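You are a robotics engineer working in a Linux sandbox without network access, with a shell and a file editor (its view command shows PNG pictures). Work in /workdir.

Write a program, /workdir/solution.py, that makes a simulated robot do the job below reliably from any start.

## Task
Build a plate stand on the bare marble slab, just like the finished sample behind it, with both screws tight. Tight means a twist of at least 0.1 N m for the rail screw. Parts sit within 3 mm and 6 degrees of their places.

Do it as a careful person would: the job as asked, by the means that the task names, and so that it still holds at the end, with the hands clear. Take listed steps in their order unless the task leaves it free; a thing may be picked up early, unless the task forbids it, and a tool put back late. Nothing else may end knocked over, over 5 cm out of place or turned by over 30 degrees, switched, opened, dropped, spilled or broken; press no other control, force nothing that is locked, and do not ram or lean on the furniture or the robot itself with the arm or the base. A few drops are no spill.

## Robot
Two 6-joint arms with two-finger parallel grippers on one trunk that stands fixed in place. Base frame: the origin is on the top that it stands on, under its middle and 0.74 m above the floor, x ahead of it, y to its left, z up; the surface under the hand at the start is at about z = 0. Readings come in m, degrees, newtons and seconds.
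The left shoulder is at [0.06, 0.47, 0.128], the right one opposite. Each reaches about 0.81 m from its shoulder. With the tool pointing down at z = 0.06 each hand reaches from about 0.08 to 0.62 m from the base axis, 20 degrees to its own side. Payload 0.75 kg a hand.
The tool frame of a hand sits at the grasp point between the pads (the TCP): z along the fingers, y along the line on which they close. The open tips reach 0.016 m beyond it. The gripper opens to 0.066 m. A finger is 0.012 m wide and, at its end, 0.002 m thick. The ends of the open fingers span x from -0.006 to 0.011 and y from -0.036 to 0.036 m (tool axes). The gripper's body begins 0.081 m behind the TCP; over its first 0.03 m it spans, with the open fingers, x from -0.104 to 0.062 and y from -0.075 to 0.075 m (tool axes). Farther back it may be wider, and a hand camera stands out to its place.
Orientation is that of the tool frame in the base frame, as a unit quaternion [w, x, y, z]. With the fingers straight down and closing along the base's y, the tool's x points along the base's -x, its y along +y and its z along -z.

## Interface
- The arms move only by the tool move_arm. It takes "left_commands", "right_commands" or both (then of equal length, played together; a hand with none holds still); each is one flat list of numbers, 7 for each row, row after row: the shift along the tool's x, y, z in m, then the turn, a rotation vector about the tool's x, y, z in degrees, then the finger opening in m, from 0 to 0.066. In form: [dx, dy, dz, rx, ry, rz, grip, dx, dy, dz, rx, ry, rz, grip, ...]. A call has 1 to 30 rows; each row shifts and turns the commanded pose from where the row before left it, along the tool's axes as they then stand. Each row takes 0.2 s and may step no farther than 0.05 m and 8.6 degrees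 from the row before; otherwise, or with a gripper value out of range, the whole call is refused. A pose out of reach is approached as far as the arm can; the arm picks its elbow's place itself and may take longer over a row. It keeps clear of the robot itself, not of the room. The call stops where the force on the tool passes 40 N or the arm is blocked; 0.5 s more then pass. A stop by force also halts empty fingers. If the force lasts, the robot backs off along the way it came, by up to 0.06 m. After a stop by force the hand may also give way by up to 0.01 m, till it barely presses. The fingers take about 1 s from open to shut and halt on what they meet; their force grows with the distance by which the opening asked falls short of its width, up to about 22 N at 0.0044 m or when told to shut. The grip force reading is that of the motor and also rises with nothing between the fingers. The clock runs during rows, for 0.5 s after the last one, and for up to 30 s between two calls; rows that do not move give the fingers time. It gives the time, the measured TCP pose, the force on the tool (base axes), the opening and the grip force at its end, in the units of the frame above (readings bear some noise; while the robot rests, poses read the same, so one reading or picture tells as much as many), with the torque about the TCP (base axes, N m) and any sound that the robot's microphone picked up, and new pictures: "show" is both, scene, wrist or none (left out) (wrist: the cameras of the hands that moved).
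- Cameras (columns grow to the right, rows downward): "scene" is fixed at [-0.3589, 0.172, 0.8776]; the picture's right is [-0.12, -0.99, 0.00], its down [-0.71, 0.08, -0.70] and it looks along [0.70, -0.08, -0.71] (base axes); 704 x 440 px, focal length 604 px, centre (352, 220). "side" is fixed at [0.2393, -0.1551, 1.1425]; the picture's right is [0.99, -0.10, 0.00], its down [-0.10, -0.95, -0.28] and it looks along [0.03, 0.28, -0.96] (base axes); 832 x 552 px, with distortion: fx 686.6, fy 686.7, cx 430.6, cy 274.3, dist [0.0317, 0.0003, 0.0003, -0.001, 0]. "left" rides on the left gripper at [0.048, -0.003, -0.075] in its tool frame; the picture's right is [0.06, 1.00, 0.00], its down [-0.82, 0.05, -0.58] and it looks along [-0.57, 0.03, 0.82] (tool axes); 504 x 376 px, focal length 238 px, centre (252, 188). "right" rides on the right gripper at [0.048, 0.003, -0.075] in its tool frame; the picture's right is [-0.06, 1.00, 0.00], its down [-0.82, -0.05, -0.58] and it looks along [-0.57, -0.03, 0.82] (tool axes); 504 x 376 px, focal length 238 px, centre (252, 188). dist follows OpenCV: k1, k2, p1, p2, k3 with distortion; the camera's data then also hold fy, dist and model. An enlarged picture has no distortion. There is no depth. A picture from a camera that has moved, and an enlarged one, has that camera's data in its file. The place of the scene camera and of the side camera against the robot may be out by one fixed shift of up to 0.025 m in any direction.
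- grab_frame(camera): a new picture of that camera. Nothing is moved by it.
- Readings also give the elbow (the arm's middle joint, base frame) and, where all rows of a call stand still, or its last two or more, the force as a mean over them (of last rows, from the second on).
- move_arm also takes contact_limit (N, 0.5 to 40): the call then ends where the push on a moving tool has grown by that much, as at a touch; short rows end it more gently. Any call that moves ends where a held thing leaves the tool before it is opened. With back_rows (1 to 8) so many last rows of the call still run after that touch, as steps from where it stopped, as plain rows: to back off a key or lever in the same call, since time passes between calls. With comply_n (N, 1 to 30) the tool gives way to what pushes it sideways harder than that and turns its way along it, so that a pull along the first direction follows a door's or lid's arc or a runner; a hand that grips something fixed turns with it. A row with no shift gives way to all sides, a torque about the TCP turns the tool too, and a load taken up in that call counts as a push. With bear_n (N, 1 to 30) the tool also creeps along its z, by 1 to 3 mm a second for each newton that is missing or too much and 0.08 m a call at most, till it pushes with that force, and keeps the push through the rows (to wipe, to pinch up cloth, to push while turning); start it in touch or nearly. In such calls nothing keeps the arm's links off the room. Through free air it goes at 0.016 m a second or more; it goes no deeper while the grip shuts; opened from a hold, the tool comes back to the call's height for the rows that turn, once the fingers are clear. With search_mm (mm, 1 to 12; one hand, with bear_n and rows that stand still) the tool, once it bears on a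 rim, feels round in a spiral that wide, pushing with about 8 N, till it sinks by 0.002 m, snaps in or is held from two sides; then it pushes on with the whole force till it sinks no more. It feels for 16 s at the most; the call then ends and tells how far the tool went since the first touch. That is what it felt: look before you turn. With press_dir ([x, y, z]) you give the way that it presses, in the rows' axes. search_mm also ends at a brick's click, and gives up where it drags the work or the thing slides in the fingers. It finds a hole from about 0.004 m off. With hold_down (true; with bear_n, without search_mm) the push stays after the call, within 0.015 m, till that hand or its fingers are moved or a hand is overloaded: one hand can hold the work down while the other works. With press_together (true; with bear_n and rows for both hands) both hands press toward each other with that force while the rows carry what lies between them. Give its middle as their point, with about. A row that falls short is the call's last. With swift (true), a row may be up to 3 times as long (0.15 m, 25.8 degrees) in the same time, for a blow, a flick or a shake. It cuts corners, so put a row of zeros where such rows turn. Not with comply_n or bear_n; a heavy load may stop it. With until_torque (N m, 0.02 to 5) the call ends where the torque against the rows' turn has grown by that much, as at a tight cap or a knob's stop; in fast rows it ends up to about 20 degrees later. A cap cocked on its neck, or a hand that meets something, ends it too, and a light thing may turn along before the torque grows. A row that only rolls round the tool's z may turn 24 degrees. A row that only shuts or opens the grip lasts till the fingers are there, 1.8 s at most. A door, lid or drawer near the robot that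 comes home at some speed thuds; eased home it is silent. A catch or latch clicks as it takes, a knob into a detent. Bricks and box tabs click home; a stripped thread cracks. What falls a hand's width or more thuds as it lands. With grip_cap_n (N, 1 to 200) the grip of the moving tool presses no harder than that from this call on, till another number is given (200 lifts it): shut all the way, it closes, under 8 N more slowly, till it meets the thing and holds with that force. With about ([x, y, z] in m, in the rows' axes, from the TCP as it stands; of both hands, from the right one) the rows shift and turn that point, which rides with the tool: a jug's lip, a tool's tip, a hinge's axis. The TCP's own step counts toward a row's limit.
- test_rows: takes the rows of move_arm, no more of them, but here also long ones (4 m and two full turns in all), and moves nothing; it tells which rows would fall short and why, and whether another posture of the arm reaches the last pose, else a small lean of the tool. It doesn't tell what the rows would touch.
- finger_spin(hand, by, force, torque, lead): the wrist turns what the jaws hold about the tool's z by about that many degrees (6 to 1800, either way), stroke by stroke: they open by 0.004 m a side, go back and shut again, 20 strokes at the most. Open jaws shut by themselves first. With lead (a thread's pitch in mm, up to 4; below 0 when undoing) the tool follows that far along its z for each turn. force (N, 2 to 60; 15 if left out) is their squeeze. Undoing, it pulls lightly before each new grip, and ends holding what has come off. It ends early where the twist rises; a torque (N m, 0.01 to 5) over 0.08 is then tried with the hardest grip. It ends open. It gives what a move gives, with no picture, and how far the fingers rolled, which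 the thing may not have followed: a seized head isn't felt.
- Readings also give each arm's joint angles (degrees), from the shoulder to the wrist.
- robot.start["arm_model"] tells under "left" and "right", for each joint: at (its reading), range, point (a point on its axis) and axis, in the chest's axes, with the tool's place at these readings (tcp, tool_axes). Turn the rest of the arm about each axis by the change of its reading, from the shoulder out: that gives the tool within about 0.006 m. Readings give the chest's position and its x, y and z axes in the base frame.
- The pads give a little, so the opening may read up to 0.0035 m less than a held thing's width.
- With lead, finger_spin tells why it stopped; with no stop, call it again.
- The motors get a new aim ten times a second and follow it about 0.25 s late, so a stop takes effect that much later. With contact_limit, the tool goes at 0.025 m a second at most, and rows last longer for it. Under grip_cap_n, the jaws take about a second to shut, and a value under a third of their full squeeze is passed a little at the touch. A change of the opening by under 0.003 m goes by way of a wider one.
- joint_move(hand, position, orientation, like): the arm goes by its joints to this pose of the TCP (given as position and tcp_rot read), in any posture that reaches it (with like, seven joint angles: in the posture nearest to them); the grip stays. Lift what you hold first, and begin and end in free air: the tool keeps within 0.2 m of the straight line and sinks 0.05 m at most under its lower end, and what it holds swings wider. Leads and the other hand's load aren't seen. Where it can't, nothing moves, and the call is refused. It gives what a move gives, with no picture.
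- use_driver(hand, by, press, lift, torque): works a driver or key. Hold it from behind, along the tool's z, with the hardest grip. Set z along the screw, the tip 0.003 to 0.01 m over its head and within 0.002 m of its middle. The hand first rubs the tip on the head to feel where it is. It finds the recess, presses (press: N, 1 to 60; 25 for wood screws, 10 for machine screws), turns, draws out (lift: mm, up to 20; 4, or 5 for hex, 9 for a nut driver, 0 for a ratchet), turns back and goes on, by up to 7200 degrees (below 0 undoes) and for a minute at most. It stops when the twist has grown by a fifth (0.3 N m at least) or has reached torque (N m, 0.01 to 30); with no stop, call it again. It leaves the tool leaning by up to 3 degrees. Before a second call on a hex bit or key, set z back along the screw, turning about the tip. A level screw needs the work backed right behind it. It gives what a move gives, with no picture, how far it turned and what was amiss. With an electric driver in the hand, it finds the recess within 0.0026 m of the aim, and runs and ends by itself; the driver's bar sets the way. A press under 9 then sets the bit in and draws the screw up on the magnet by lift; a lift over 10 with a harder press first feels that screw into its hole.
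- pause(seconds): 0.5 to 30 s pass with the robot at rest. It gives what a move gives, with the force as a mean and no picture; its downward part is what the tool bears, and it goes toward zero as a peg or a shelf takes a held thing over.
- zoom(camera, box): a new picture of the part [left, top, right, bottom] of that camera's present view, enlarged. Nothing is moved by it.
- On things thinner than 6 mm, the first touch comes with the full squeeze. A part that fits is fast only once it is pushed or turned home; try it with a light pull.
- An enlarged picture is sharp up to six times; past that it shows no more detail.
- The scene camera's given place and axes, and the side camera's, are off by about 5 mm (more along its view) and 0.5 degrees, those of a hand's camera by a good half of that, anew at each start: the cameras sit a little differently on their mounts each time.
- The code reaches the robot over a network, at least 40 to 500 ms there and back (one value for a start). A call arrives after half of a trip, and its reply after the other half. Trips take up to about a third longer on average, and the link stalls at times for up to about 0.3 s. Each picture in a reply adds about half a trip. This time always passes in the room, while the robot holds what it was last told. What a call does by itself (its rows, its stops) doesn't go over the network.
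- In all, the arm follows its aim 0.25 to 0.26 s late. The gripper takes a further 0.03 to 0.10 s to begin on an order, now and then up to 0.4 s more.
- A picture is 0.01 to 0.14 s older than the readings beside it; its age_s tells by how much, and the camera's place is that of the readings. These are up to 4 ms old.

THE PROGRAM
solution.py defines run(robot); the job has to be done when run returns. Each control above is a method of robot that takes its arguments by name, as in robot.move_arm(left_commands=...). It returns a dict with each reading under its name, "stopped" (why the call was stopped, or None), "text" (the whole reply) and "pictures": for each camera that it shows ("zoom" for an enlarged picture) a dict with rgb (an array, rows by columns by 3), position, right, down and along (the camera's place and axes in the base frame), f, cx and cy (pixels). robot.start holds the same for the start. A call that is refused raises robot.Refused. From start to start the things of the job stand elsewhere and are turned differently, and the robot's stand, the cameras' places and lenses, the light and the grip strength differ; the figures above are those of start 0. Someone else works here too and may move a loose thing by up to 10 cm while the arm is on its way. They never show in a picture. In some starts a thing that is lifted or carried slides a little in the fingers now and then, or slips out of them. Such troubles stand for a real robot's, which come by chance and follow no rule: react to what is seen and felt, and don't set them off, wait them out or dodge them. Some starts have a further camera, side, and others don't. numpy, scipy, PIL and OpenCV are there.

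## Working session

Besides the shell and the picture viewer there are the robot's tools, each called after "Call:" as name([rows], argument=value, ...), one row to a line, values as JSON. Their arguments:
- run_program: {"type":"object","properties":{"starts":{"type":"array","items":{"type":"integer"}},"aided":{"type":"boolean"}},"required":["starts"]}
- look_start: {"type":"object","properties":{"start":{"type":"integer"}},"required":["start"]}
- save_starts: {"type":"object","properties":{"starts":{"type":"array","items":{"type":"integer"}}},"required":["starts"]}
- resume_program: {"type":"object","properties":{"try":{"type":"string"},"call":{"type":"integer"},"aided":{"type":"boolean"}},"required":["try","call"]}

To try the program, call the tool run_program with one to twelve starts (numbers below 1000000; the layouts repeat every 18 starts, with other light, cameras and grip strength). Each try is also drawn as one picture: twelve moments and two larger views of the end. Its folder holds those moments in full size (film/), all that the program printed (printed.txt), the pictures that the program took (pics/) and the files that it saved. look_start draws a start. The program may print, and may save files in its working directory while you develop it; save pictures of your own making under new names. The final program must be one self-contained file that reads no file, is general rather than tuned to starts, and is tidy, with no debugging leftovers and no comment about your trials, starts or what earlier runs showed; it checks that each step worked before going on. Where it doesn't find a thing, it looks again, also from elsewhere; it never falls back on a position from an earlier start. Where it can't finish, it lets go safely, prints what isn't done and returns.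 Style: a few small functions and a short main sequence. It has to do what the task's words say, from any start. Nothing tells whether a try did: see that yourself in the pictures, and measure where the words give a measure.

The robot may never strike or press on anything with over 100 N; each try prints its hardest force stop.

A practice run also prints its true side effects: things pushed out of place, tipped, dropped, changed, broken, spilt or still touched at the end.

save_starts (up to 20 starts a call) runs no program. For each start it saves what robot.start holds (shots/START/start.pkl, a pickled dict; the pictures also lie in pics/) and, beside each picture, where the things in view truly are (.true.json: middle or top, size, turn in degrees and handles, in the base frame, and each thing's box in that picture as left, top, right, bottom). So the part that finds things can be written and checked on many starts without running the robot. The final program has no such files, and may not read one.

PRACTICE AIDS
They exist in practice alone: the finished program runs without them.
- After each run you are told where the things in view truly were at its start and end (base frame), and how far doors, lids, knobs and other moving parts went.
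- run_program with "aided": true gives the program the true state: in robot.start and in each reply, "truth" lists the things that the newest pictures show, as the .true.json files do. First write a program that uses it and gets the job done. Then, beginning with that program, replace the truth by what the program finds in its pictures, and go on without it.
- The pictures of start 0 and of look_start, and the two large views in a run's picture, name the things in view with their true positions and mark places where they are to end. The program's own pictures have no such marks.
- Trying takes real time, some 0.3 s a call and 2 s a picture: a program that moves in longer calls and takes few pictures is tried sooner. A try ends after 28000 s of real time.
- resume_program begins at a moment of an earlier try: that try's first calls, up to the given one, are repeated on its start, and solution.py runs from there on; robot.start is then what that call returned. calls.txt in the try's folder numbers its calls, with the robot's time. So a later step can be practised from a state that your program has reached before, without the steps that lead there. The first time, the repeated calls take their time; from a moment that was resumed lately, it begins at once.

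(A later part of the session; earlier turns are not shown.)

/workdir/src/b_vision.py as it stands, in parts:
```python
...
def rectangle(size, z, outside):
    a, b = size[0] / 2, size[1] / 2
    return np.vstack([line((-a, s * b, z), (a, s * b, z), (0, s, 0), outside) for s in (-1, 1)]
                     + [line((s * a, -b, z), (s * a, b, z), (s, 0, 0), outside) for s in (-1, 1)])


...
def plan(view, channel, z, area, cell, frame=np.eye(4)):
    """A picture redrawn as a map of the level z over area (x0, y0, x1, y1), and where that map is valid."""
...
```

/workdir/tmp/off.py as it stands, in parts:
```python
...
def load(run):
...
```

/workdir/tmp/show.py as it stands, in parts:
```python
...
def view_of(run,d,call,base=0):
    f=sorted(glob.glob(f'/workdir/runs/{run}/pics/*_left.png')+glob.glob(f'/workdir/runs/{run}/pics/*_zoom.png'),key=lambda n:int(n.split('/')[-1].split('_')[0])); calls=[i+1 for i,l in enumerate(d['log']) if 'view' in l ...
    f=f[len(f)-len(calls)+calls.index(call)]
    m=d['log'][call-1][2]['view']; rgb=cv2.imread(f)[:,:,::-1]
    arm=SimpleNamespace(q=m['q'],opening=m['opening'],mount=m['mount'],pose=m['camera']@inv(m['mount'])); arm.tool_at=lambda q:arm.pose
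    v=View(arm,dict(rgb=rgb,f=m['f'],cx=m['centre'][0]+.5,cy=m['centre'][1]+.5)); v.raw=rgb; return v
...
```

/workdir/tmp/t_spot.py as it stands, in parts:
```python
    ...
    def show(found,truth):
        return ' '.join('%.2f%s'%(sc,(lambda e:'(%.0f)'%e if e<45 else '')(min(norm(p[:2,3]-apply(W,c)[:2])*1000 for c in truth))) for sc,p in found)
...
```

```bash
cd /workdir; head -4 runs/038_start14/printed.txt; python3 - <<'E'
import pickle,numpy as np
L=pickle.load(open('runs/038_start14/log.pkl','rb'))['log']
prev=None
for i,(nm,k,r) in enumerate(L):
    t=r.get('truth')
    if not t: continue
    cur=[(x['yaw'],x['foot_top_z']) for x in t if x['name']=='rail screw' and x['centre'][0]>0.36]
    if cur and cur!=prev and i<75: print(i+1,cur,r['left_joint angles'][6],r['left_opening']); prev=cur
E
```

```text
touch 135 [-0.7 -0.5 -0.2] Fz 5.7 Mz -0.04 19.7 -90.0
 shut 135 [ 0.3 -0.2  0. ] Fz 0.0 Mz 0.03 10.0 -90.0
run 0 -135 [-0.1  0.4  1.4] Fz -0.5 Mz 0.02 10.0 1.0
run 1 -135 [ 0.4  0.5 -0. ] Fz -5.1 Mz -0.01 10.0 93.0
1 [(-90.0, [0.016, 0.048])] -45.4 0.0656
10 [(1.0, [0.017, 0.049])] -135.2 0.01
11 [(1.0, [0.016, 0.048])] -135.6 0.02
15 [(93.0, [0.015, 0.047])] -135.0 0.01
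19 [(94.0, [0.015, 0.047])] 134.5 0.01
20 [(-172.0, [0.015, 0.047])] -134.9 0.0097
21 [(-172.0, [0.014, 0.046])] -135.4 0.0197
24 [(-169.0, [0.014, 0.046])] 134.6 0.0097
25 [(-76.0, [0.014, 0.046])] -135.3 0.0097
29 [(-75.0, [0.014, 0.046])] 134.9 0.0097
30 [(17.0, [0.013, 0.045])] -134.9 0.0097
35 [(110.0, [0.012, 0.044])] -134.6 0.0097
40 [(-159.0, [0.012, 0.044])] -135.0 0.0097
45 [(-48.0, [0.011, 0.043])] -115.0 0.0097
49 [(-49.0, [0.011, 0.043])] 29.7 0.0097
50 [(-69.0, [0.011, 0.043])] 9.6 0.0097
51 [(-89.0, [0.011, 0.043])] -10.4 0.0097
55 [(-90.0, [0.011, 0.043])] 29.9 0.0097
56 [(-110.0, [0.011, 0.043])] 10.2 0.0097
57 [(-130.0, [0.011, 0.043])] -10.1 0.0097
62 [(-150.0, [0.011, 0.043])] 9.7 0.0097
63 [(-169.0, [0.01, 0.042])] -9.9 0.0097
68 [(171.0, [0.01, 0.042])] 10.1 0.0097
69 [(151.0, [0.01, 0.042])] -10.0 0.0097
74 [(131.0, [0.01, 0.042])] 9.9 0.0097
75 [(111.0, [0.01, 0.042])] -9.8 0.0097
```

```bash
cd /workdir; ls runs/036_start1/pics | tail -4; cat tmp/show.py | head -30; for s in 1 3 5 6 8 10 11 12 13 14; do grep -m1 "survey screwdriver" runs/036_start$s/trace.txt | sed "s/^/$s /"; grep calibrated runs/036_start$s/trace.txt; done; python3 - <<'E'
import json,glob
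for s in range(18):
    for f in glob.glob(f'shots/{s}/pics/*.true.json'):
        t=json.load(open(f)); t=t if isinstance(t,list) else t.get('things',t)
        d=[x for x in t if 'driver' in x['name']]
        if d: print(s,d[0]['centre'],d[0]['yaw']); break
E
```

```text
190_left.json
190_left.png
192_left.json
192_left.png
#!/usr/bin/env python3
"""show.py RUN cols scale call[:where][@x,y,w] ... -> tmp/a.png with the best fit of each kind in these calls"""
import sys,pickle,glob,numpy as np,cv2
exec(open('/workdir/tmp/off.py').read().split('def load(')[0])
def vec(M): e=to_vector(M); return np.r_[e[:3]*1000,np.degrees(e[3:])].round(2)
def view_of(run,d,call,base=0):
    f=sorted(glob.glob(f'/workdir/runs/{run}/pics/*_left.png')+glob.glob(f'/workdir/runs/{run}/pics/*_zoom.png'),key=lambda n:int(n.split('/')[-1].split('_')[0])); calls=[i+1 for i,l in enumerate(d['log']) if 'view' in l[2]]
    f=f[len(f)-len(calls)+calls.index(call)]
    m=d['log'][call-1][2]['view']; rgb=cv2.imread(f)[:,:,::-1]
    arm=SimpleNamespace(q=m['q'],opening=m['opening'],mount=m['mount'],pose=m['camera']@inv(m['mount'])); arm.tool_at=lambda q:arm.pose
    v=View(arm,dict(rgb=rgb,f=m['f'],cx=m['centre'][0]+.5,cy=m['centre'][1]+.5)); v.raw=rgb; return v
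exec('def draw'+open('/workdir/tmp/off.py').read().split('def draw')[1].split('def commands')[0])
if __name__=='__main__':
    ims=[]; run=sys.argv[1]; k0=float(sys.argv[3])
    for a in sys.argv[4:]:
        if '/' in a: run,a=a.split('/')
        run=glob.glob(f'/workdir/runs/{run}*')[0].split('/')[-1]
        d=pickle.load(open(f'/workdir/runs/{run}/log.pkl','rb'))
        a,_,box=a.partition('@'); call,_,where=a.partition(':'); call=int(call); v=view_of(run,d,call); best={}
        k=k0
        if box: x,y,w=map(int,box.split(',')); k=k0*504/w
        for f in d['fits']:
            if f['call']==call and where in f['where'] and f['count']>=best.get(f['where'],f)['count']: best[f['where']]=f
        im=draw(v,k=k,gamma=.85)
        c0=v.clear
        for f in best.values():
            v.clear=c0 if f.get('clear') is None else np.unpackbits(f['clear'])[:c0.size].reshape(c0.shape); im=draw(v,f['placed'],lambda e:f['edges'],k=k,im=im)
        if box: im=im[max(0,int((y-w*.373)*k)):int((y+w*.373)*k),max(0,int((x-w/2)*k)):int((x+w/2)*k)].copy()
        cv2.putText(im,run[:3]+' '+str(call),(4,16),0,.6,(0,255,255),2); ims.append(im)
    sheet(ims,int(sys.argv[2]))
1 160 survey screwdriver [538.2   9.8  -7.7]
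20 calibrated [ 0.   0.4 -0.2 -1.2  3.3 -0.4] [341.9   2.6   0.    0.    0.    0.2] misfit 0.65 n 9
3 206 survey screwdriver [517.9  34.1  -4. ]
20 calibrated [ 0.   0.  -0.1 -2.5  0.9 -1.5] [354.    6.4   0.    0.    0.    0.8] misfit 0.77 n 9
5 211 survey screwdriver [499.1 -20.6  -5. ]
21 calibrated [ 0.  -0.2 -0.2  0.4  0.2  2.3] [349.5  -1.4   0.    0.    0.   -0.1] misfit 0.72 n 9
6 203 survey screwdriver [501.1 -34.2  -2.5]
20 calibrated [ 0.  -0.2  0.2 -1.1  0.8 -0.9] [350.    3.1   0.    0.    0.    0.4] misfit 0.52 n 9
8 175 survey screwdriver [501.9 -11.5 -12.8]
19 calibrated [0.  0.1 0.1 2.9 2.7 2.7] [332.7  -6.8   0.    0.    0.   -0.9] misfit 0.76 n 9
10 174 survey screwdriver [530.   64.   -5.5]
19 calibrated [ 0.  -0.   0.1  2.2 -0.3  2.5] [345.7  -5.2   0.    0.    0.   -0.4] misfit 0.64 n 9
11 203 survey screwdriver [530.6  40.5 -10.3]
20 calibrated [ 0.   0.4 -0.3  1.3  0.1  1.3] [348.1  -2.9   0.    0.    0.   -0.3] misfit 0.57 n 9
12 158 survey screwdriver [532.1 -32.2 -16. ]
19 calibrated [0.  0.4 0.1 1.4 1.3 0.8] [342.   -3.1   0.    0.    0.   -0.4] misfit 0.52 n 9
13 189 survey screwdriver [373.4 -65.6  23.6]
20 calibrated [ 0.  -0.   0.3 -0.9  0.7  2.9] [248.7   1.5   0.    0.    0.    0.2] misfit 0.49 n 9
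14 189 survey screwdriver [543.8  -6.8 -27.3]
20 calibrated [ 0.   0.2 -0.  -4.1 -0.   0.1] [360.6  10.2   0.    0.    0.    1.3] misfit 0.56 n 9
```

```bash
cd /workdir; cat > tmp/samp.py <<'E'
import sys; sys.argv=['x']
exec(open('tmp/show.py').read().split("if __name__")[0])
import re
ims=[]
for s in (1,12,13,14):
    run=f'036_start{s}'; d=pickle.load(open(f'runs/{run}/log.pkl','rb'))
    call=int(re.search(r'(\d+) survey screwdriver',open(f'runs/{run}/trace.txt').read()).group(1))
    st=d['states'][max(c for c in d['states'] if c<call)]; slab=np.array(st['things'][0][1])
    calls=[i+1 for i,l in enumerate(d['log']) if 'view' in l[2] and call-8<i+1<=call][-2:]
    v=view_of(run,d,calls[0]); area=(0.05,-0.15,0.42,0.40); cell=0.00115
    im=np.dstack([plan(v,v.raw[...,c],0.018,area,cell,slab)[0] for c in (2,1,0)]).astype(np.uint8).copy()
    P=lambda x,y:(int((x-area[0])/cell),int((y-area[1])/cell))
    cv2.rectangle(im,P(0.235,0.06-0.155),P(0.385,0.06+0.155),(0,255,0),1); cv2.rectangle(im,P(-0.075,-0.155),P(0.075,0.155),(0,255,0),1)
    cv2.rectangle(im,P(0.255,0.22),P(0.4,0.38),(0,0,255),1)
    ims.append(np.ascontiguousarray(im[::-1]))
cv2.imwrite('tmp/a.png',np.hstack(ims))
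E
python3 tmp/samp.py
```

```text
(no output)
```

View /workdir/tmp/a.png

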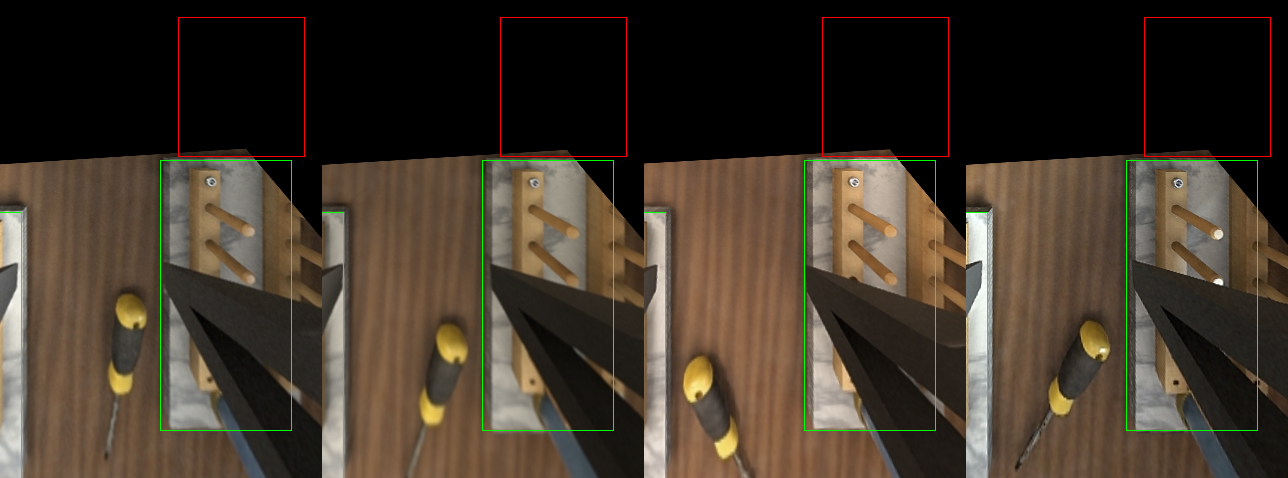

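```bash
cd /workdir; python3 - <<'E'
import pickle
for s in (1,3,7,11):
    st=pickle.load(open(f'shots/{s}/start.pkl','rb')); print(s, st['right_position'], st['right_joint angles'], st['right_elbow'])
for run in ('026_start7','036_start1','036_start3','036_start11','036_start14','036_start7'):
    n,k,r=pickle.load(open(f'runs/{run}/log.pkl','rb'))['log'][0]; print(run,n,k.get('position'),r['clock'],r['right_position'],r['right_joint angles'],r['stopped'])
E
grep -n -A8 "def park_right" runs/026_start7/solution.py
```

```text
1 [0.2887, 0.0099, 0.2114] [64.5, 48.2, 0.0, 16.7, 0.1, 116.1, 64.2] [0.1731, -0.2319, 0.2839]
3 [0.2887, 0.0102, 0.2119] [64.5, 49.1, 0.0, 14.7, 0.1, 117.1, 64.3] [0.174, -0.2301, 0.279]
7 [0.2895, 0.0123, 0.1989] [64.5, 53.7, 0.0, 8.3, 0.1, 120.2, 64.4] [0.1789, -0.22, 0.258]
11 [0.2886, 0.0017, 0.2115] [64.1, 41.8, 0.0, 28.8, 0.1, 110.3, 63.8] [0.1671, -0.2501, 0.3121]
026_start7 joint_move [0.33, -0.45, 0.26] 2.6 [0.3313, -0.4495, 0.2554] [4.4, -15.4, 0.0, 101.2, -0.1, 95.7, 4.3] None
036_start1 joint_move [0.33, -0.45, 0.26] 2.5 [0.3315, -0.4493, 0.2555] [4.4, -15.5, 0.0, 101.2, 0.0, 95.5, 4.3] None
036_start3 joint_move [0.33, -0.45, 0.26] 2.5 [0.3313, -0.4483, 0.255] [4.5, -15.4, 0.0, 101.2, 0.1, 95.5, 4.3] None
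036_start11 joint_move [0.33, -0.45, 0.26] 2.2 [0.332, -0.449, 0.255] [4.4, -15.4, 0.0, 101.2, 0.0, 95.4, 4.2] None
036_start14 joint_move [0.33, -0.45, 0.26] 2.4 [0.3317, -0.4497, 0.2554] [4.3, -15.6, 0.0, 101.4, -0.1, 95.3, 4.2] None
036_start7 joint_move [0.33, -0.45, 0.26] 2.7 [0.4314, -0.1192, 0.2534] [43.4, 50.8, 0.0, 1.9, -0.2, 126.7, 43.5] None
271:def park_right_arm(robot):
272-    """Takes the right hand to its own side, if it is not there."""
273-    if robot.start["right_position"][1] > -0.35:
274-        reply = robot.joint_move(hand="right", position=[0.33, -0.45, 0.26], orientation=[0, 0, 1, 0],
275-                                 like=[0, 0, 0, 90, 0, 90, 0])
276-        if reply["right_position"][1] > -0.35:
277-            raise Trouble("the right hand is in the way")
278-
279-
```

View /workdir/runs/036_start7/film.png

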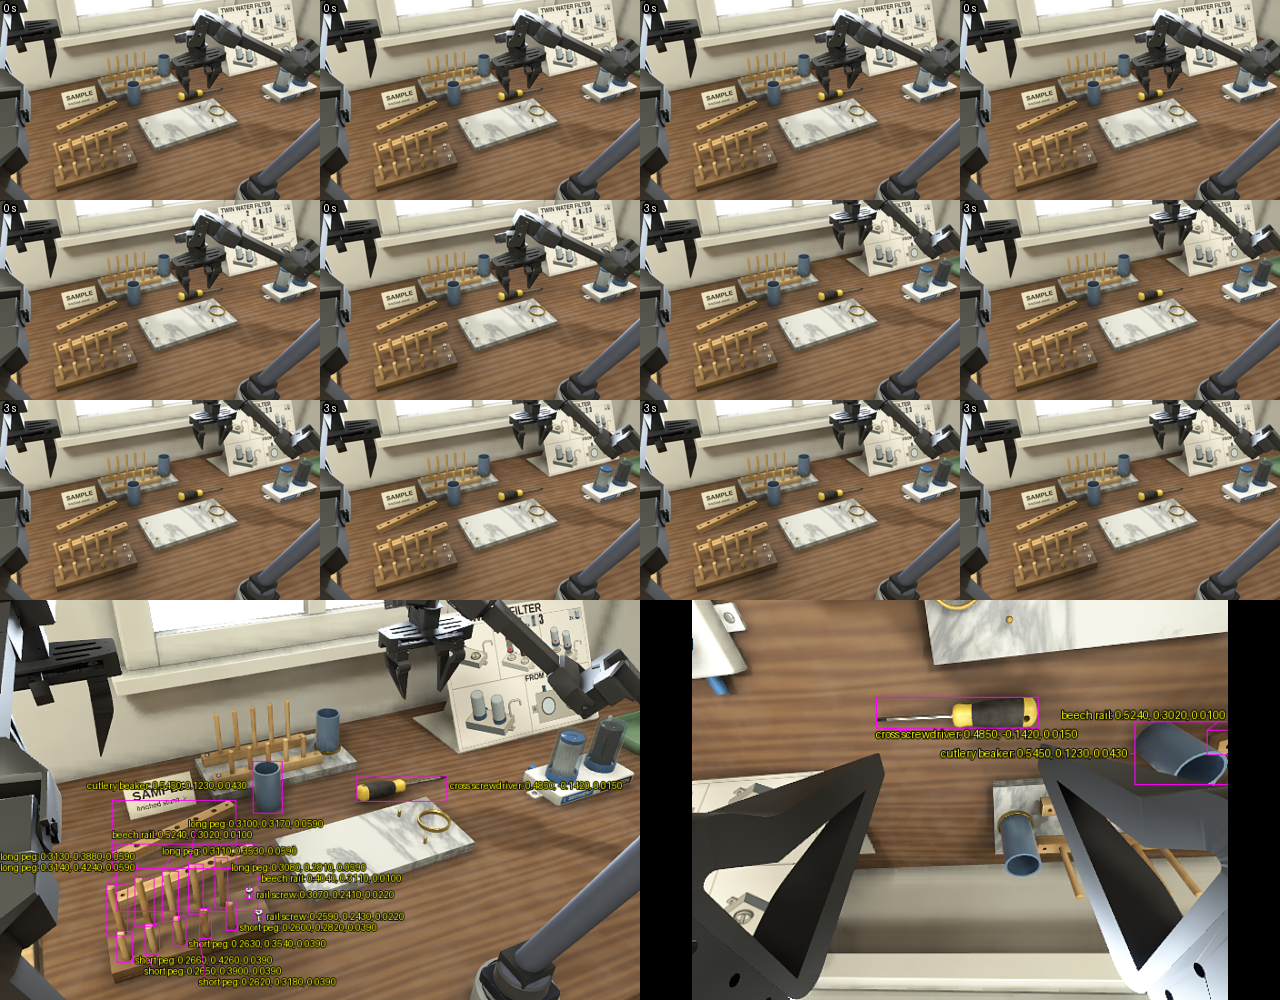

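```bash
cd /workdir; ls; wc -l src/*; cat src/a_base.py src/b_vision.py
```

```text
__pycache__
old
pics
runs
shots
solution.py
src
start0
tmp
  283 src/a_base.py
  237 src/b_vision.py
  192 src/c_things.py
  106 src/d_motion.py
  119 src/e_survey.py
  166 src/f_parts.py
  179 src/g_driver.py
   47 src/h_job.py
 1329 total
"""Builds the plate stand with the left arm, guided by that hand's camera."""
from copy import copy
from types import SimpleNamespace

import cv2
import numpy as np
from numpy.linalg import inv, norm
from scipy.ndimage import map_coordinates
from scipy.optimize import least_squares
from scipy.spatial import cKDTree
from scipy.spatial.transform import Rotation

# Sizes in m. Poses are 4 x 4 matrices; the frame of a part lies in the middle of its underside.
OPEN, PAD, TIP = 0.066, 0.004, 0.016
SLAB = np.array([0.15, 0.31, 0.018])
RAIL = np.array([0.022, 0.23, 0.02])
RAIL_X, RAIL_Y, RAIL_END = (-0.042, 0.042), 0.03, 0.104
PEG_HOLES = np.arange(-2, 3) * 0.038
RING_Y = -0.1213


class Trouble(Exception):
    """A step did not work."""


# ---------------------------------------------------------------- geometry

def pose(position=(0, 0, 0), rotation=np.eye(3)):
    matrix = np.eye(4)
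    matrix[:3, :3], matrix[:3, 3] = rotation, position
    return matrix


def shift(x=0.0, y=0.0, z=0.0):
    return pose((x, y, z))


def turn(axis, angle):
    """A rotation by an angle in radians about axis 0, 1 or 2."""
    i, j = (axis + 1) % 3, (axis + 2) % 3
    matrix = np.eye(4)
    matrix[i, i] = matrix[j, j] = np.cos(angle)
    matrix[j, i], matrix[i, j] = np.sin(angle), -np.sin(angle)
    return matrix


def from_vector(vector):
    return pose(vector[:3], Rotation.from_rotvec(vector[3:]).as_matrix())


def to_vector(matrix):
    return np.r_[matrix[:3, 3], Rotation.from_matrix(matrix[:3, :3]).as_rotvec()]


def apply(matrix, points):
    return np.asarray(points) @ matrix[:3, :3].T + matrix[:3, 3]


def heading(matrix):
    return np.arctan2(matrix[1, 0], matrix[0, 0])


def on_table(x, y, yaw):
    return shift(x, y) @ turn(2, yaw)


def tool_pose(position, yaw, pitch=0.0, roll=0.0):
    """Fingers down, facing yaw, their tips swung that way by pitch (degrees)."""
    yaw, pitch, roll = np.radians([yaw, pitch, roll])
    return pose(position) @ turn(2, yaw) @ turn(1, -pitch) @ turn(0, roll) @ turn(1, np.pi)


# ---------------------------------------------------------------- arm

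SHOULDER = np.array([0.06, 0.47, 0.1279])
UPPER_ARM, FOREARM, HAND = np.array([0.05955, 0, 0.3]), 0.3, 0.1998
JOINT_LOW = np.radians([-170, -98, 22, -170, 12, -168])
JOINT_HIGH = np.radians([170, 66, 172, 170, 121, 168])


def link_frames(q):
    base = pose(SHOULDER) @ turn(2, -q[0])
    upper = base @ turn(1, q[1])
    elbow = upper @ pose(UPPER_ARM) @ turn(1, q[2] - np.pi / 2)
    forearm = elbow @ shift(FOREARM) @ turn(0, -q[3])
    wrist = forearm @ turn(1, q[4])
    tool = wrist @ turn(0, -q[5]) @ shift(HAND) @ turn(1, np.pi / 2)
    return base, upper, elbow, forearm, wrist, tool


def forward(q):
    return link_frames(q)[-1]


def joint_axes(q):
    frames = link_frames(q)
    axes = [sign * f[:3, k] for f, k, sign in zip(frames, (2, 1, 1, 0, 1, 2), (-1, 1, 1, -1, 1, -1))]
    return np.array(axes), np.array([f[:3, 3] for f in frames])


def inverse(tool):
    """The joint angles for a tool pose, or None where it is out of reach."""
    x, y, z = tool[:3, 3] - HAND * tool[:3, 2] - SHOULDER
    span, upper = norm([x, y, z]), norm(UPPER_ARM)
    if not 0.05 < span < upper + FOREARM:
        return None
    crank = np.arctan2(UPPER_ARM[0], UPPER_ARM[2])
    q0 = -np.arctan2(y, x)
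    q1 = np.arctan2(np.hypot(x, y), z) - np.arccos((upper**2 + span**2 - FOREARM**2) / (2 * upper * span)) - crank
    q2 = crank + np.pi - np.arccos((upper**2 + FOREARM**2 - span**2) / (2 * upper * FOREARM))
    w = turn(1, np.pi / 2 - q1 - q2) @ turn(2, q0) @ tool @ turn(1, -np.pi / 2)
    q = np.array([q0, q1, q2, -np.arctan2(w[1, 0], -w[2, 0]), np.arccos(w[0, 0]), -np.arctan2(w[0, 1], w[0, 2])])
    return q if np.all((JOINT_LOW < q) & (q < JOINT_HIGH)) else None


def joint_lag(q, push=0.0):
    """How far each joint hangs behind its aim under gravity and a downward push, and how far more friction holds it."""
    axes, points = joint_axes(q)
    loads = ((7.84, (points[1] + points[2]) / 2, 1), (7.84, (points[2] + points[3]) / 2, 2),
             (8.82, 0.55 * points[3] + 0.45 * points[5], 5), (-push, points[5], 5))
    torque = sum((np.cross(at - points, [0, 0, -weight]) * axes).sum(1) * (np.arange(6) <= last)
                 for weight, at, last in loads)
    sag = -np.radians([0, 0.145, 0.14, 0.5, 0.5, 0]) * torque
    return sag, np.radians([0.2, 0.17 + 0.085 * abs(torque[1]), 0.5, 0.2, 0.3, 0.18])


def read_tool(reply, hand="left"):
    w, x, y, z = reply[hand + "_tcp_rot"]
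    return pose(reply[hand + "_position"], Rotation.from_quat([x, y, z, w]).as_matrix())


def read_joints(reply):
    """The joint angles, sharpened by the finer reading of the tool's pose."""
    q = np.radians(np.delete(reply["left_joint angles"], 2))
    axes, points = joint_axes(q)
    read, reckoned = read_tool(reply), forward(q)
    slopes = np.vstack([np.cross(axes, points[5] - points).T, axes.T, np.eye(6)])
    error = np.r_[read[:3, 3] - reckoned[:3, 3], to_vector(read @ inv(reckoned))[3:], np.zeros(6)]
    weight = 1 / np.repeat([1e-4, 7e-4, 5e-4, 5e-4], 3)
    return q + np.linalg.lstsq(slopes * weight[:, None], error * weight, rcond=None)[0]


def row(start, end, grip):
    step = to_vector(inv(start) @ end)
    return [*map(float, step[:3]), *map(float, np.degrees(step[3:])), float(grip)]


class Arm:
    """The left arm. Its poses are true ones: the readings, corrected by the calibrated joint offsets."""

    def __init__(self, robot):
        self.robot, self.stand, self.offsets, self.grip = robot, np.eye(4), np.zeros(6), OPEN
        self.trim = np.zeros((2, 6))
        self.take(robot.start)
        picture = robot.start["pictures"]["left"]
        axes = Rotation.from_matrix(np.array([picture[k] for k in ("right", "down", "along")]).T)
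        self.mount = inv(forward(self.q)) @ pose(picture["position"], axes.as_matrix())
        self.anchor()

    def take(self, reply):
        self.reply, self.q, self.opening = reply, read_joints(reply), reply["left_opening"]

    def tool_at(self, q):
        return self.stand @ forward(q + self.offsets)

    @property
    def pose(self):
        return self.tool_at(self.q)

    @property
    def roll(self):
        return np.degrees(self.q[5])

    def joints(self, tool):
        q = inverse(inv(self.stand) @ tool)
        if q is None:
            raise Trouble("a pose is out of reach")
        return q - self.offsets

    def rows(self, aims):
        chain = [forward(q) for q in [self.aim, *aims]]
        return [value for a, b in zip(chain, chain[1:]) for value in row(a, b, self.grip)]

    def send(self, rows, **options):
        """Gives why the rows ended early, or None."""
        self.take(self.robot.move_arm(left_commands=rows, **options))
        why = self.reply["stopped"] or ("out of reach" if "out of reach" in self.reply["text"] else None)
        if why:
            self.aim, self.anchored = self.q + joint_lag(self.q)[0], False
        return why

    def play(self, aims, **options):
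        """Sends the motors through a list of joint aims."""
        for first in range(0, len(aims), 30):
            rows, self.aim = self.rows(aims[first:first + 30]), aims[first:first + 30][-1]
            why = self.send(rows, **options)
            if why:
                raise Trouble("the arm was stopped: " + why)

    def anchor(self):
        """Tells the motors an absolute aim, here in free air, so that later rows start from a known pose."""
        self.aim, self.anchored = self.q + joint_lag(self.q)[0], True
        tool = forward(self.aim)
        x, y, z, w = map(float, Rotation.from_matrix(tool[:3, :3]).as_quat())
        self.take(self.robot.joint_move(hand="left", position=tool[:3, 3].tolist(), orientation=[w, x, y, z],
                                        like=self.reply["left_joint angles"]))

    def follow(self, tools, pace=1.0, free=True, push=0.0, **options):
        """Moves through tool poses, making up for sag and friction; what is left over in free air is learned."""
        aims, before = [self.aim], self.q
        for q in map(self.joints, tools):
            sag, friction = joint_lag(q, push)
            way = np.clip((q - before) / np.radians(0.1), -1, 1)
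            blend = np.array([1 - way, 1 + way]) / 2
            aims.append(q + sag + friction * way + (blend * self.trim).sum(0))
            before = q
        self.play(timed(aims, pace), **options)
        if free and self.anchored:
            self.trim += 0.25 * blend * np.clip(q - self.q, -0.01, 0.01)

    def move(self, tool, pace=1.0, free=True, push=0.0):
        self.follow(straight(self.pose, tool), pace, free, push)

    def sweep(self, start, end):
        """Poses on the way from one to another, with the joints turning evenly."""
        start, end = self.joints(start), self.joints(end)
        return [self.tool_at(q) for q in np.linspace(start, end, int(np.degrees(abs(end - start).max()) / 3) + 3)]

    def can_reach(self, tools):
        """Whether the robot's own body lets the hand go to the first pose and on through the others."""
        way = self.sweep(self.pose, tools[0])
        aims = [self.joints(tool) for tool in way[1::len(way) // 12 + 1] + list(tools)]
        return "every row is in reach" in self.robot.test_rows(left_commands=self.rows(aims))["text"]

    def miss(self, tool, point):
        return apply(self.pose, point) - apply(tool, point)

    def fingers(self, grip):
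        self.grip = grip
        self.play([self.aim] * 2)

    def look(self):
        self.play([self.aim], show="wrist")
        return View(self, self.reply["pictures"]["left"])

    def zoom(self, view, point):
        """A close-up of the part of a view round a point."""
        half = np.array([100, 75])
        middle = np.clip(view.pixels(apply(inv(view.camera), point)), half, view.bright.shape[::-1] - half)
        box = [int(side) for side in np.r_[middle - half, middle + half]]
        return View(self, self.robot.zoom(camera="left", box=box)["pictures"]["zoom"])


def straight(start, end):
    """Poses along the straight line from one pose to another."""
    step = to_vector(inv(start) @ end)
    count = int(max(norm(step[:3]) / 0.02, norm(step[3:]) / 0.1)) + 1
    return [start @ from_vector(step * k / count) for k in range(1, count + 1)]


def timed(aims, pace):
    """Resamples a joint path into rows that start and end gently."""
    tools = [forward(q) for q in aims]
    steps = np.array([to_vector(inv(a) @ b) for a, b in zip(tools, tools[1:])])
    cost = np.maximum(norm(steps[:, :3], axis=1) / 0.042, norm(steps[:, 3:], axis=1) / np.radians(7.2)) / pace
    along = np.r_[0, np.cumsum(cost + 1e-6)]
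    count = int(along[-1]) + 3
    speed = np.minimum(np.minimum(np.arange(1, count + 1), np.arange(count, 0, -1)), 3)
    while along[-1] * speed.max() > speed.sum():
        speed = np.insert(speed, len(speed) // 2, 3)
    marks = np.cumsum(speed) / speed.sum() * along[-1]
    return list(np.array([np.interp(marks, along, joint) for joint in np.array(aims).T]).T)


def park_right_arm(robot):
    """Takes the right hand to its own side, if it is not there."""
    if robot.start["right_position"][1] > -0.35:
        reply = robot.joint_move(hand="right", position=[0.33, -0.45, 0.26], orientation=[0, 0, 1, 0],
                                 like=[0, 0, 0, 90, 0, 90, 0])
        if reply["right_position"][1] > -0.35:
            raise Trouble("the right hand is in the way")


# ---------------------------------------------------------------- pictures

# How what lies outside an edge differs from the inside: in brightness, in red over blue, in strength of colour.
LIGHT, WARM, VIVID = np.eye(3)
DARK, COLD, OTHER = -LIGHT, -WARM, np.zeros(3)
AREA, CELL = (-0.08, -0.2, 0.7, 0.68), 0.002
FINGER_HULL = np.array([(x, y, z) for xs, ys, z in (((-0.002, 0.011), (-0.0005, 0.003), 0.016),
                                                   ((0.022,), (0.001, 0.09), -0.042),
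                                                   ((-0.025,), (0.001, 0.09), -0.07)) for x in xs for y in ys])


class View:
    """A picture of the hand's camera: its brightness, warmth and colour, and what the fingers leave clear."""

    def __init__(self, arm, picture):
        self.arm, self.q, self.f = arm, arm.q, picture["f"]
        self.centre = np.array([picture["cx"], picture["cy"]]) - 0.5
        light = cv2.GaussianBlur((np.float32(picture["rgb"]) / 255) ** 2.2, (0, 0), 0.7)
        self.bright, self.warm = light.mean(2), light[..., 0] - light[..., 2]
        self.vivid = self.warm / (self.bright + 0.01)
        self.clear = cv2.erode(np.ones(self.bright.shape, np.uint8), np.ones((5, 5)), borderValue=0)
        finger = FINGER_HULL + [0, arm.opening / 2, 0]
        self.clear = self.without(apply(arm.pose, finger * [1, side, 1]) for side in (-1, 1)).clear

    def without(self, bodies):
        """The same view, with all blanked out that these bodies of points may hide."""
        view, hidden = copy(self), np.zeros_like(self.clear)
        for points in (apply(inv(self.camera), body) for body in bodies):
            if (points[:, 2] > 0).any():
                cv2.fillConvexPoly(hidden, cv2.convexHull(np.int32(self.pixels(points))), 1)
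        view.clear = self.clear & (1 - cv2.dilate(hidden, np.ones((5, 5))))
        return view

    @property
    def camera(self):
        return self.arm.tool_at(self.q) @ self.arm.mount

    def pixels(self, points):
        return points[..., :2] / np.maximum(points[..., 2:], 0.002) * self.f + self.centre


def edge(points, along, outward, outside):
    """Edge samples: place, direction, outward direction, and how the outside differs from the inside."""
    return np.hstack([np.broadcast_to(part, (len(points), np.shape(part)[-1]))
                      for part in (points, along, outward, outside)])


def line(start, end, outward, outside, step=0.004):
    way = np.subtract(end, start)
    count = max(2, int(norm(way) / step))
    return edge(start + (np.arange(count)[:, None] + 0.5) / count * way, way / norm(way), outward, outside)


def circle(centre, radius, outside, count=16):
    angle = np.arange(count) * 2 * np.pi / count
    outward = np.c_[np.cos(angle), np.sin(angle), 0 * angle]
    return edge(centre + radius * outward, np.cross([0, 0, 1], outward), outward, outside)


def facing(edges, eye, sign=1):
    """The samples on the side toward the eye, or with sign -1 away from it."""
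    sight = eye - edges[:, :3]
    return edges[sign * (sight * edges[:, 6:9]).sum(1) > 0]


def rectangle(size, z, outside):
    a, b = size[0] / 2, size[1] / 2
    return np.vstack([line((-a, s * b, z), (a, s * b, z), (0, s, 0), outside) for s in (-1, 1)]
                     + [line((s * a, -b, z), (s * a, b, z), (s, 0, 0), outside) for s in (-1, 1)])


def cylinder(eye, radius, low, high, outside, bevel=0.0, step=0.003):
    """The outline of an upright cylinder, as the eye sees it."""
    angle = np.arctan2(eye[1], eye[0]) + np.array([-1, 1]) * np.arccos(min(radius / norm(eye[:2]), 1))
    sides = [line(radius * n + (0, 0, low + bevel), radius * n + (0, 0, high - bevel), n, outside, step)
             for n in np.c_[np.cos(angle), np.sin(angle), [0, 0]]]
    count = max(24, int(6 * radius / step))
    ends = [facing(circle((0, 0, z), radius - bevel / 4, outside, count), eye, sign * np.sign(eye[2] - z))
            for z, sign in ((low + 0.4 * bevel, 1), (high - 0.4 * bevel, -1))]
    return np.vstack(sides + ends)


def lathed(eye, profile, low, high, outside, step=0.002):
    """The outline, between two heights, of an upright body with a profile (heights, radii), as the eye sees it."""
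    z = np.repeat(np.arange(low + step / 2, high, step), 2)
    radius, above_it, below_it = (np.interp(z + offset, *profile) for offset in (0, step / 2, -step / 2))
    slope = (above_it - below_it) / step
    cosine = (radius + slope * (eye[2] - z)) / norm(eye[:2])
    angle = np.arctan2(eye[1], eye[0]) + np.arccos(np.clip(cosine, -1, 1)) * (-1) ** np.arange(len(z))
    points = np.c_[radius * np.cos(angle), radius * np.sin(angle), z]
    outward = np.c_[np.cos(angle), np.sin(angle), -slope]
    along = np.cross(outward, eye - points)
    return edge(points, along / norm(along, axis=1, keepdims=True), outward, outside)[abs(cosine) < 1]


def unhidden(edges, eye, profile):
    """The samples that a lathed body doesn't hide itself."""
    rays = edges[:, None, :3] + np.linspace(0.01, 0.8, 60)[:, None] * (eye - edges[:, None, :3])
    depth = np.interp(rays[..., 2], *profile, left=0, right=0) - norm(rays[..., :2], axis=2)
    return edges[depth.max(1) < 0.0002]


def moved(model, place):
    """An edge model that stands at a place in another frame."""
    def edges(eye):
        samples = model(apply(inv(place), eye))
        return edge(apply(place, samples[:, :3]), samples[:, 3:6] @ place[:3, :3].T,
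                    samples[:, 6:9] @ place[:3, :3].T, samples[:, 9:])
    return edges


def above(model, place, z):
    """What is left of an edge model that stands at a place, above the level z there."""
    def edges(eye):
        samples = model(eye)
        return samples[apply(place, samples[:, :3])[:, 2] > z + 0.001]
    return edges


def find_edges(view, placed, edges, reach):
    """Looks for each edge sample across its direction, within reach pixels."""
    at = view.pixels(apply(placed, edges[:, :3]))
    along, outward = (view.pixels(apply(placed, edges[:, :3] + 1e-4 * edges[:, k:k + 3])) - at for k in (3, 6))
    normal = along[:, ::-1] * [1, -1] / (norm(along, axis=1, keepdims=True) + 1e-9)
    normal *= np.sign((normal * outward).sum(1, keepdims=True))
    offsets = np.arange(-reach - 1, reach + 1.01, 0.5)
    probes = (at[:, None] + offsets[:, None] * normal[:, None]).transpose(2, 0, 1)[::-1]
    clear = map_coordinates(view.clear, probes, order=0) > 0
    levels = np.array([map_coordinates(channel, probes, order=1) for channel in (view.bright, view.warm, view.vivid)])
    levels[:2] /= levels[0].mean(1, keepdims=True) + 0.01
    steps = (levels[..., 2:] - levels[..., :-2]) * (clear[:, 2:] & clear[:, :-2])
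    slope = np.where(edges[:, 9:].any(1, keepdims=True), (edges.T[9:, :, None] * steps).sum(0), norm(steps[:2], axis=0))
    best = np.argmax(slope[:, 1:-1] * np.exp(-0.5 * (offsets[2:-2] / reach) ** 2), axis=1) + 1
    before, peak, after = (slope[np.arange(len(best)), best + k] for k in (-1, 0, 1))
    visible = clear[:, len(offsets) // 2]
    found = visible & (peak > 0.06) & (peak >= np.maximum(before, after)) & (before * after != 0)
    offset = offsets[best + 1] + 0.25 * (before - after) / np.minimum(before - 2 * peak + after, -1e-9)
    return visible, found, at + offset[:, None] * normal, normal


class Fit:
    """The pose of an edge model in a view, fitted from a guess that is good to spread (m and radians)."""

    def __init__(self, view, model, guess, spread, reaches=(8, 5, 3, 2, 2)):
        origin, prior = inv(view.camera) @ guess, np.diag(1 / np.square([*spread, 0.2]))
        self.view, self.placed, glare = view, origin, 0.0
        for reach in reaches:
            edges = model(inv(self.placed)[:3, 3])
            visible, found, seen, normal = find_edges(view, self.placed, edges, reach)
            points, side, seen, normal = edges[found, :3], np.sign(edges[found, 9:].sum(1)), seen[found], normal[found]
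            for scale in np.maximum(reach / np.array([2, 4, 6]), 0.4):
                local = apply(self.placed, points)
                error = ((view.pixels(local) - seen) * normal).sum(1) + glare * side
                pull = np.c_[normal, -(normal * local[:, :2]).sum(1) / local[:, 2]] * view.f / local[:, 2:]
                pull = pull @ self.placed[:3, :3]
                slopes = np.c_[pull, np.cross(points, pull), side]
                weight = 0.5 / (scale * (1 + (error / scale) ** 2)) ** 2
                stiffness = slopes.T @ (slopes * weight[:, None]) + prior
                push = slopes.T @ (weight * error) + prior @ [*to_vector(inv(origin) @ self.placed), glare]
                step = -np.linalg.solve(stiffness, push)
                self.placed, glare = self.placed @ from_vector(step[:6]), glare + step[6]
        self.doubt, self.glare = inv(stiffness)[:6, :6], glare
        self.count = int((abs(error) < 1).sum())
        self.share = self.count / max(visible.sum(), 1)

    @property
    def pose(self):
        return self.view.camera @ self.placed


def plan(view, channel, z, area, cell, frame=np.eye(4)):
    """A picture redrawn as a map of the level z over area (x0, y0, x1, y1), and where that map is valid."""
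    to_camera = inv(view.camera) @ frame @ np.array([[cell, 0, area[0]], [0, cell, area[1]], [0, 0, z], [0, 0, 1]])
    lens = np.array([[view.f, 0, view.centre[0]], [0, view.f, view.centre[1]], [0, 0, 1]])
    size = tuple(int(round((area[k + 2] - area[k]) / cell)) for k in (0, 1))
    drawn, valid = (cv2.warpPerspective(np.float32(layer), lens @ to_camera[:3], size,
                                        flags=cv2.INTER_LINEAR | cv2.WARP_INVERSE_MAP)
                    for layer in (channel, view.clear))
    return drawn, np.float32(valid > 0.99)


def correlate(image, kernel):
    return cv2.filter2D(image, -1, np.float32(kernel), borderType=cv2.BORDER_CONSTANT)


def kernel_grid(radius, cell, yaw):
    """The coordinates, in the frame of a part turned by yaw, of the cells round it."""
    y, x = np.mgrid[-int(radius / cell):int(radius / cell) + 1, -int(radius / cell):int(radius / cell) + 1] * cell
    return x * np.cos(yaw) + y * np.sin(yaw), y * np.cos(yaw) - x * np.sin(yaw)


def patch_mean(drawn, valid, patch):
    """At each place of a map, its mean under a patch, and the share of the patch that is valid."""
    cover = correlate(valid, patch / patch.sum())
    return correlate(drawn * valid, patch / patch.sum()) / np.maximum(cover, 0.3), cover


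def peaks(scores, yaws, area, cell, count, apart):
    """The best places in a stack of score maps, one map for each yaw: (score, pose)."""
    best, which, found = np.max(scores, 0), np.argmax(scores, 0), []
    for _ in range(count):
        j, i = np.unravel_index(np.argmax(best), best.shape)
        found.append((best[j, i], on_table(area[0] + i * cell, area[1] + j * cell, yaws[which[j, i]])))
        cv2.circle(best, (int(i), int(j)), int(apart / cell), -9, -1)
    return found


def spot_map(views, z, radius, outside):
    """How much each place on the level z looks like a disc that differs so from what is round it."""
    x, y = kernel_grid(radius + 0.006, CELL, 0)
    distance, sector = np.hypot(x, y), np.round(np.arctan2(y, x) / (np.pi / 4)) % 4
    around = abs(distance - radius - 0.003) < 0.0025
    patches = [distance < radius - 0.0005] + [around & (sector == k) for k in range(4)]
    total, weights = 0, 0.05
    for view in views:
        channel = outside[0] * np.log(view.bright + 0.01) + outside[2] * view.vivid
        drawn, valid = plan(view, channel, z, AREA, CELL)
        means, seen = np.moveaxis([patch_mean(drawn, valid, patch) for patch in patches], 1, 0)
        weight = np.clip(2 * seen.min(0) - 0.8, 0, 1)
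        contrast = 0.75 * means[1:].min(0) + 0.25 * means[1:].mean(0) - means[0]
        total, weights = total + weight * np.tanh(2 * contrast), weights + weight
    return np.float32(total / weights)


def spot(views, marks, yaws, count=6):
    """Likely poses of a thing that shows as discs: (x, y, z, radius, outside)."""
    marks = [(*mark[:4], tuple(mark[4])) for mark in marks]
    maps = {kind: spot_map(views, *kind) for kind in {mark[2:] for mark in marks}}
    scores = []
    for yaw in yaws:
        steps = apply(turn(2, yaw), [(*mark[:2], 0) for mark in marks])[:, :2] / CELL
        layers = [cv2.warpAffine(maps[mark[2:]], np.c_[np.eye(2), -step], maps[mark[2:]].shape[::-1])
                  for mark, step in zip(marks, steps)]
        scores.append(np.mean(layers, 0) - 0.5 * np.std(layers, 0))
    return peaks(scores, yaws, AREA, CELL, count, 0.012)
```

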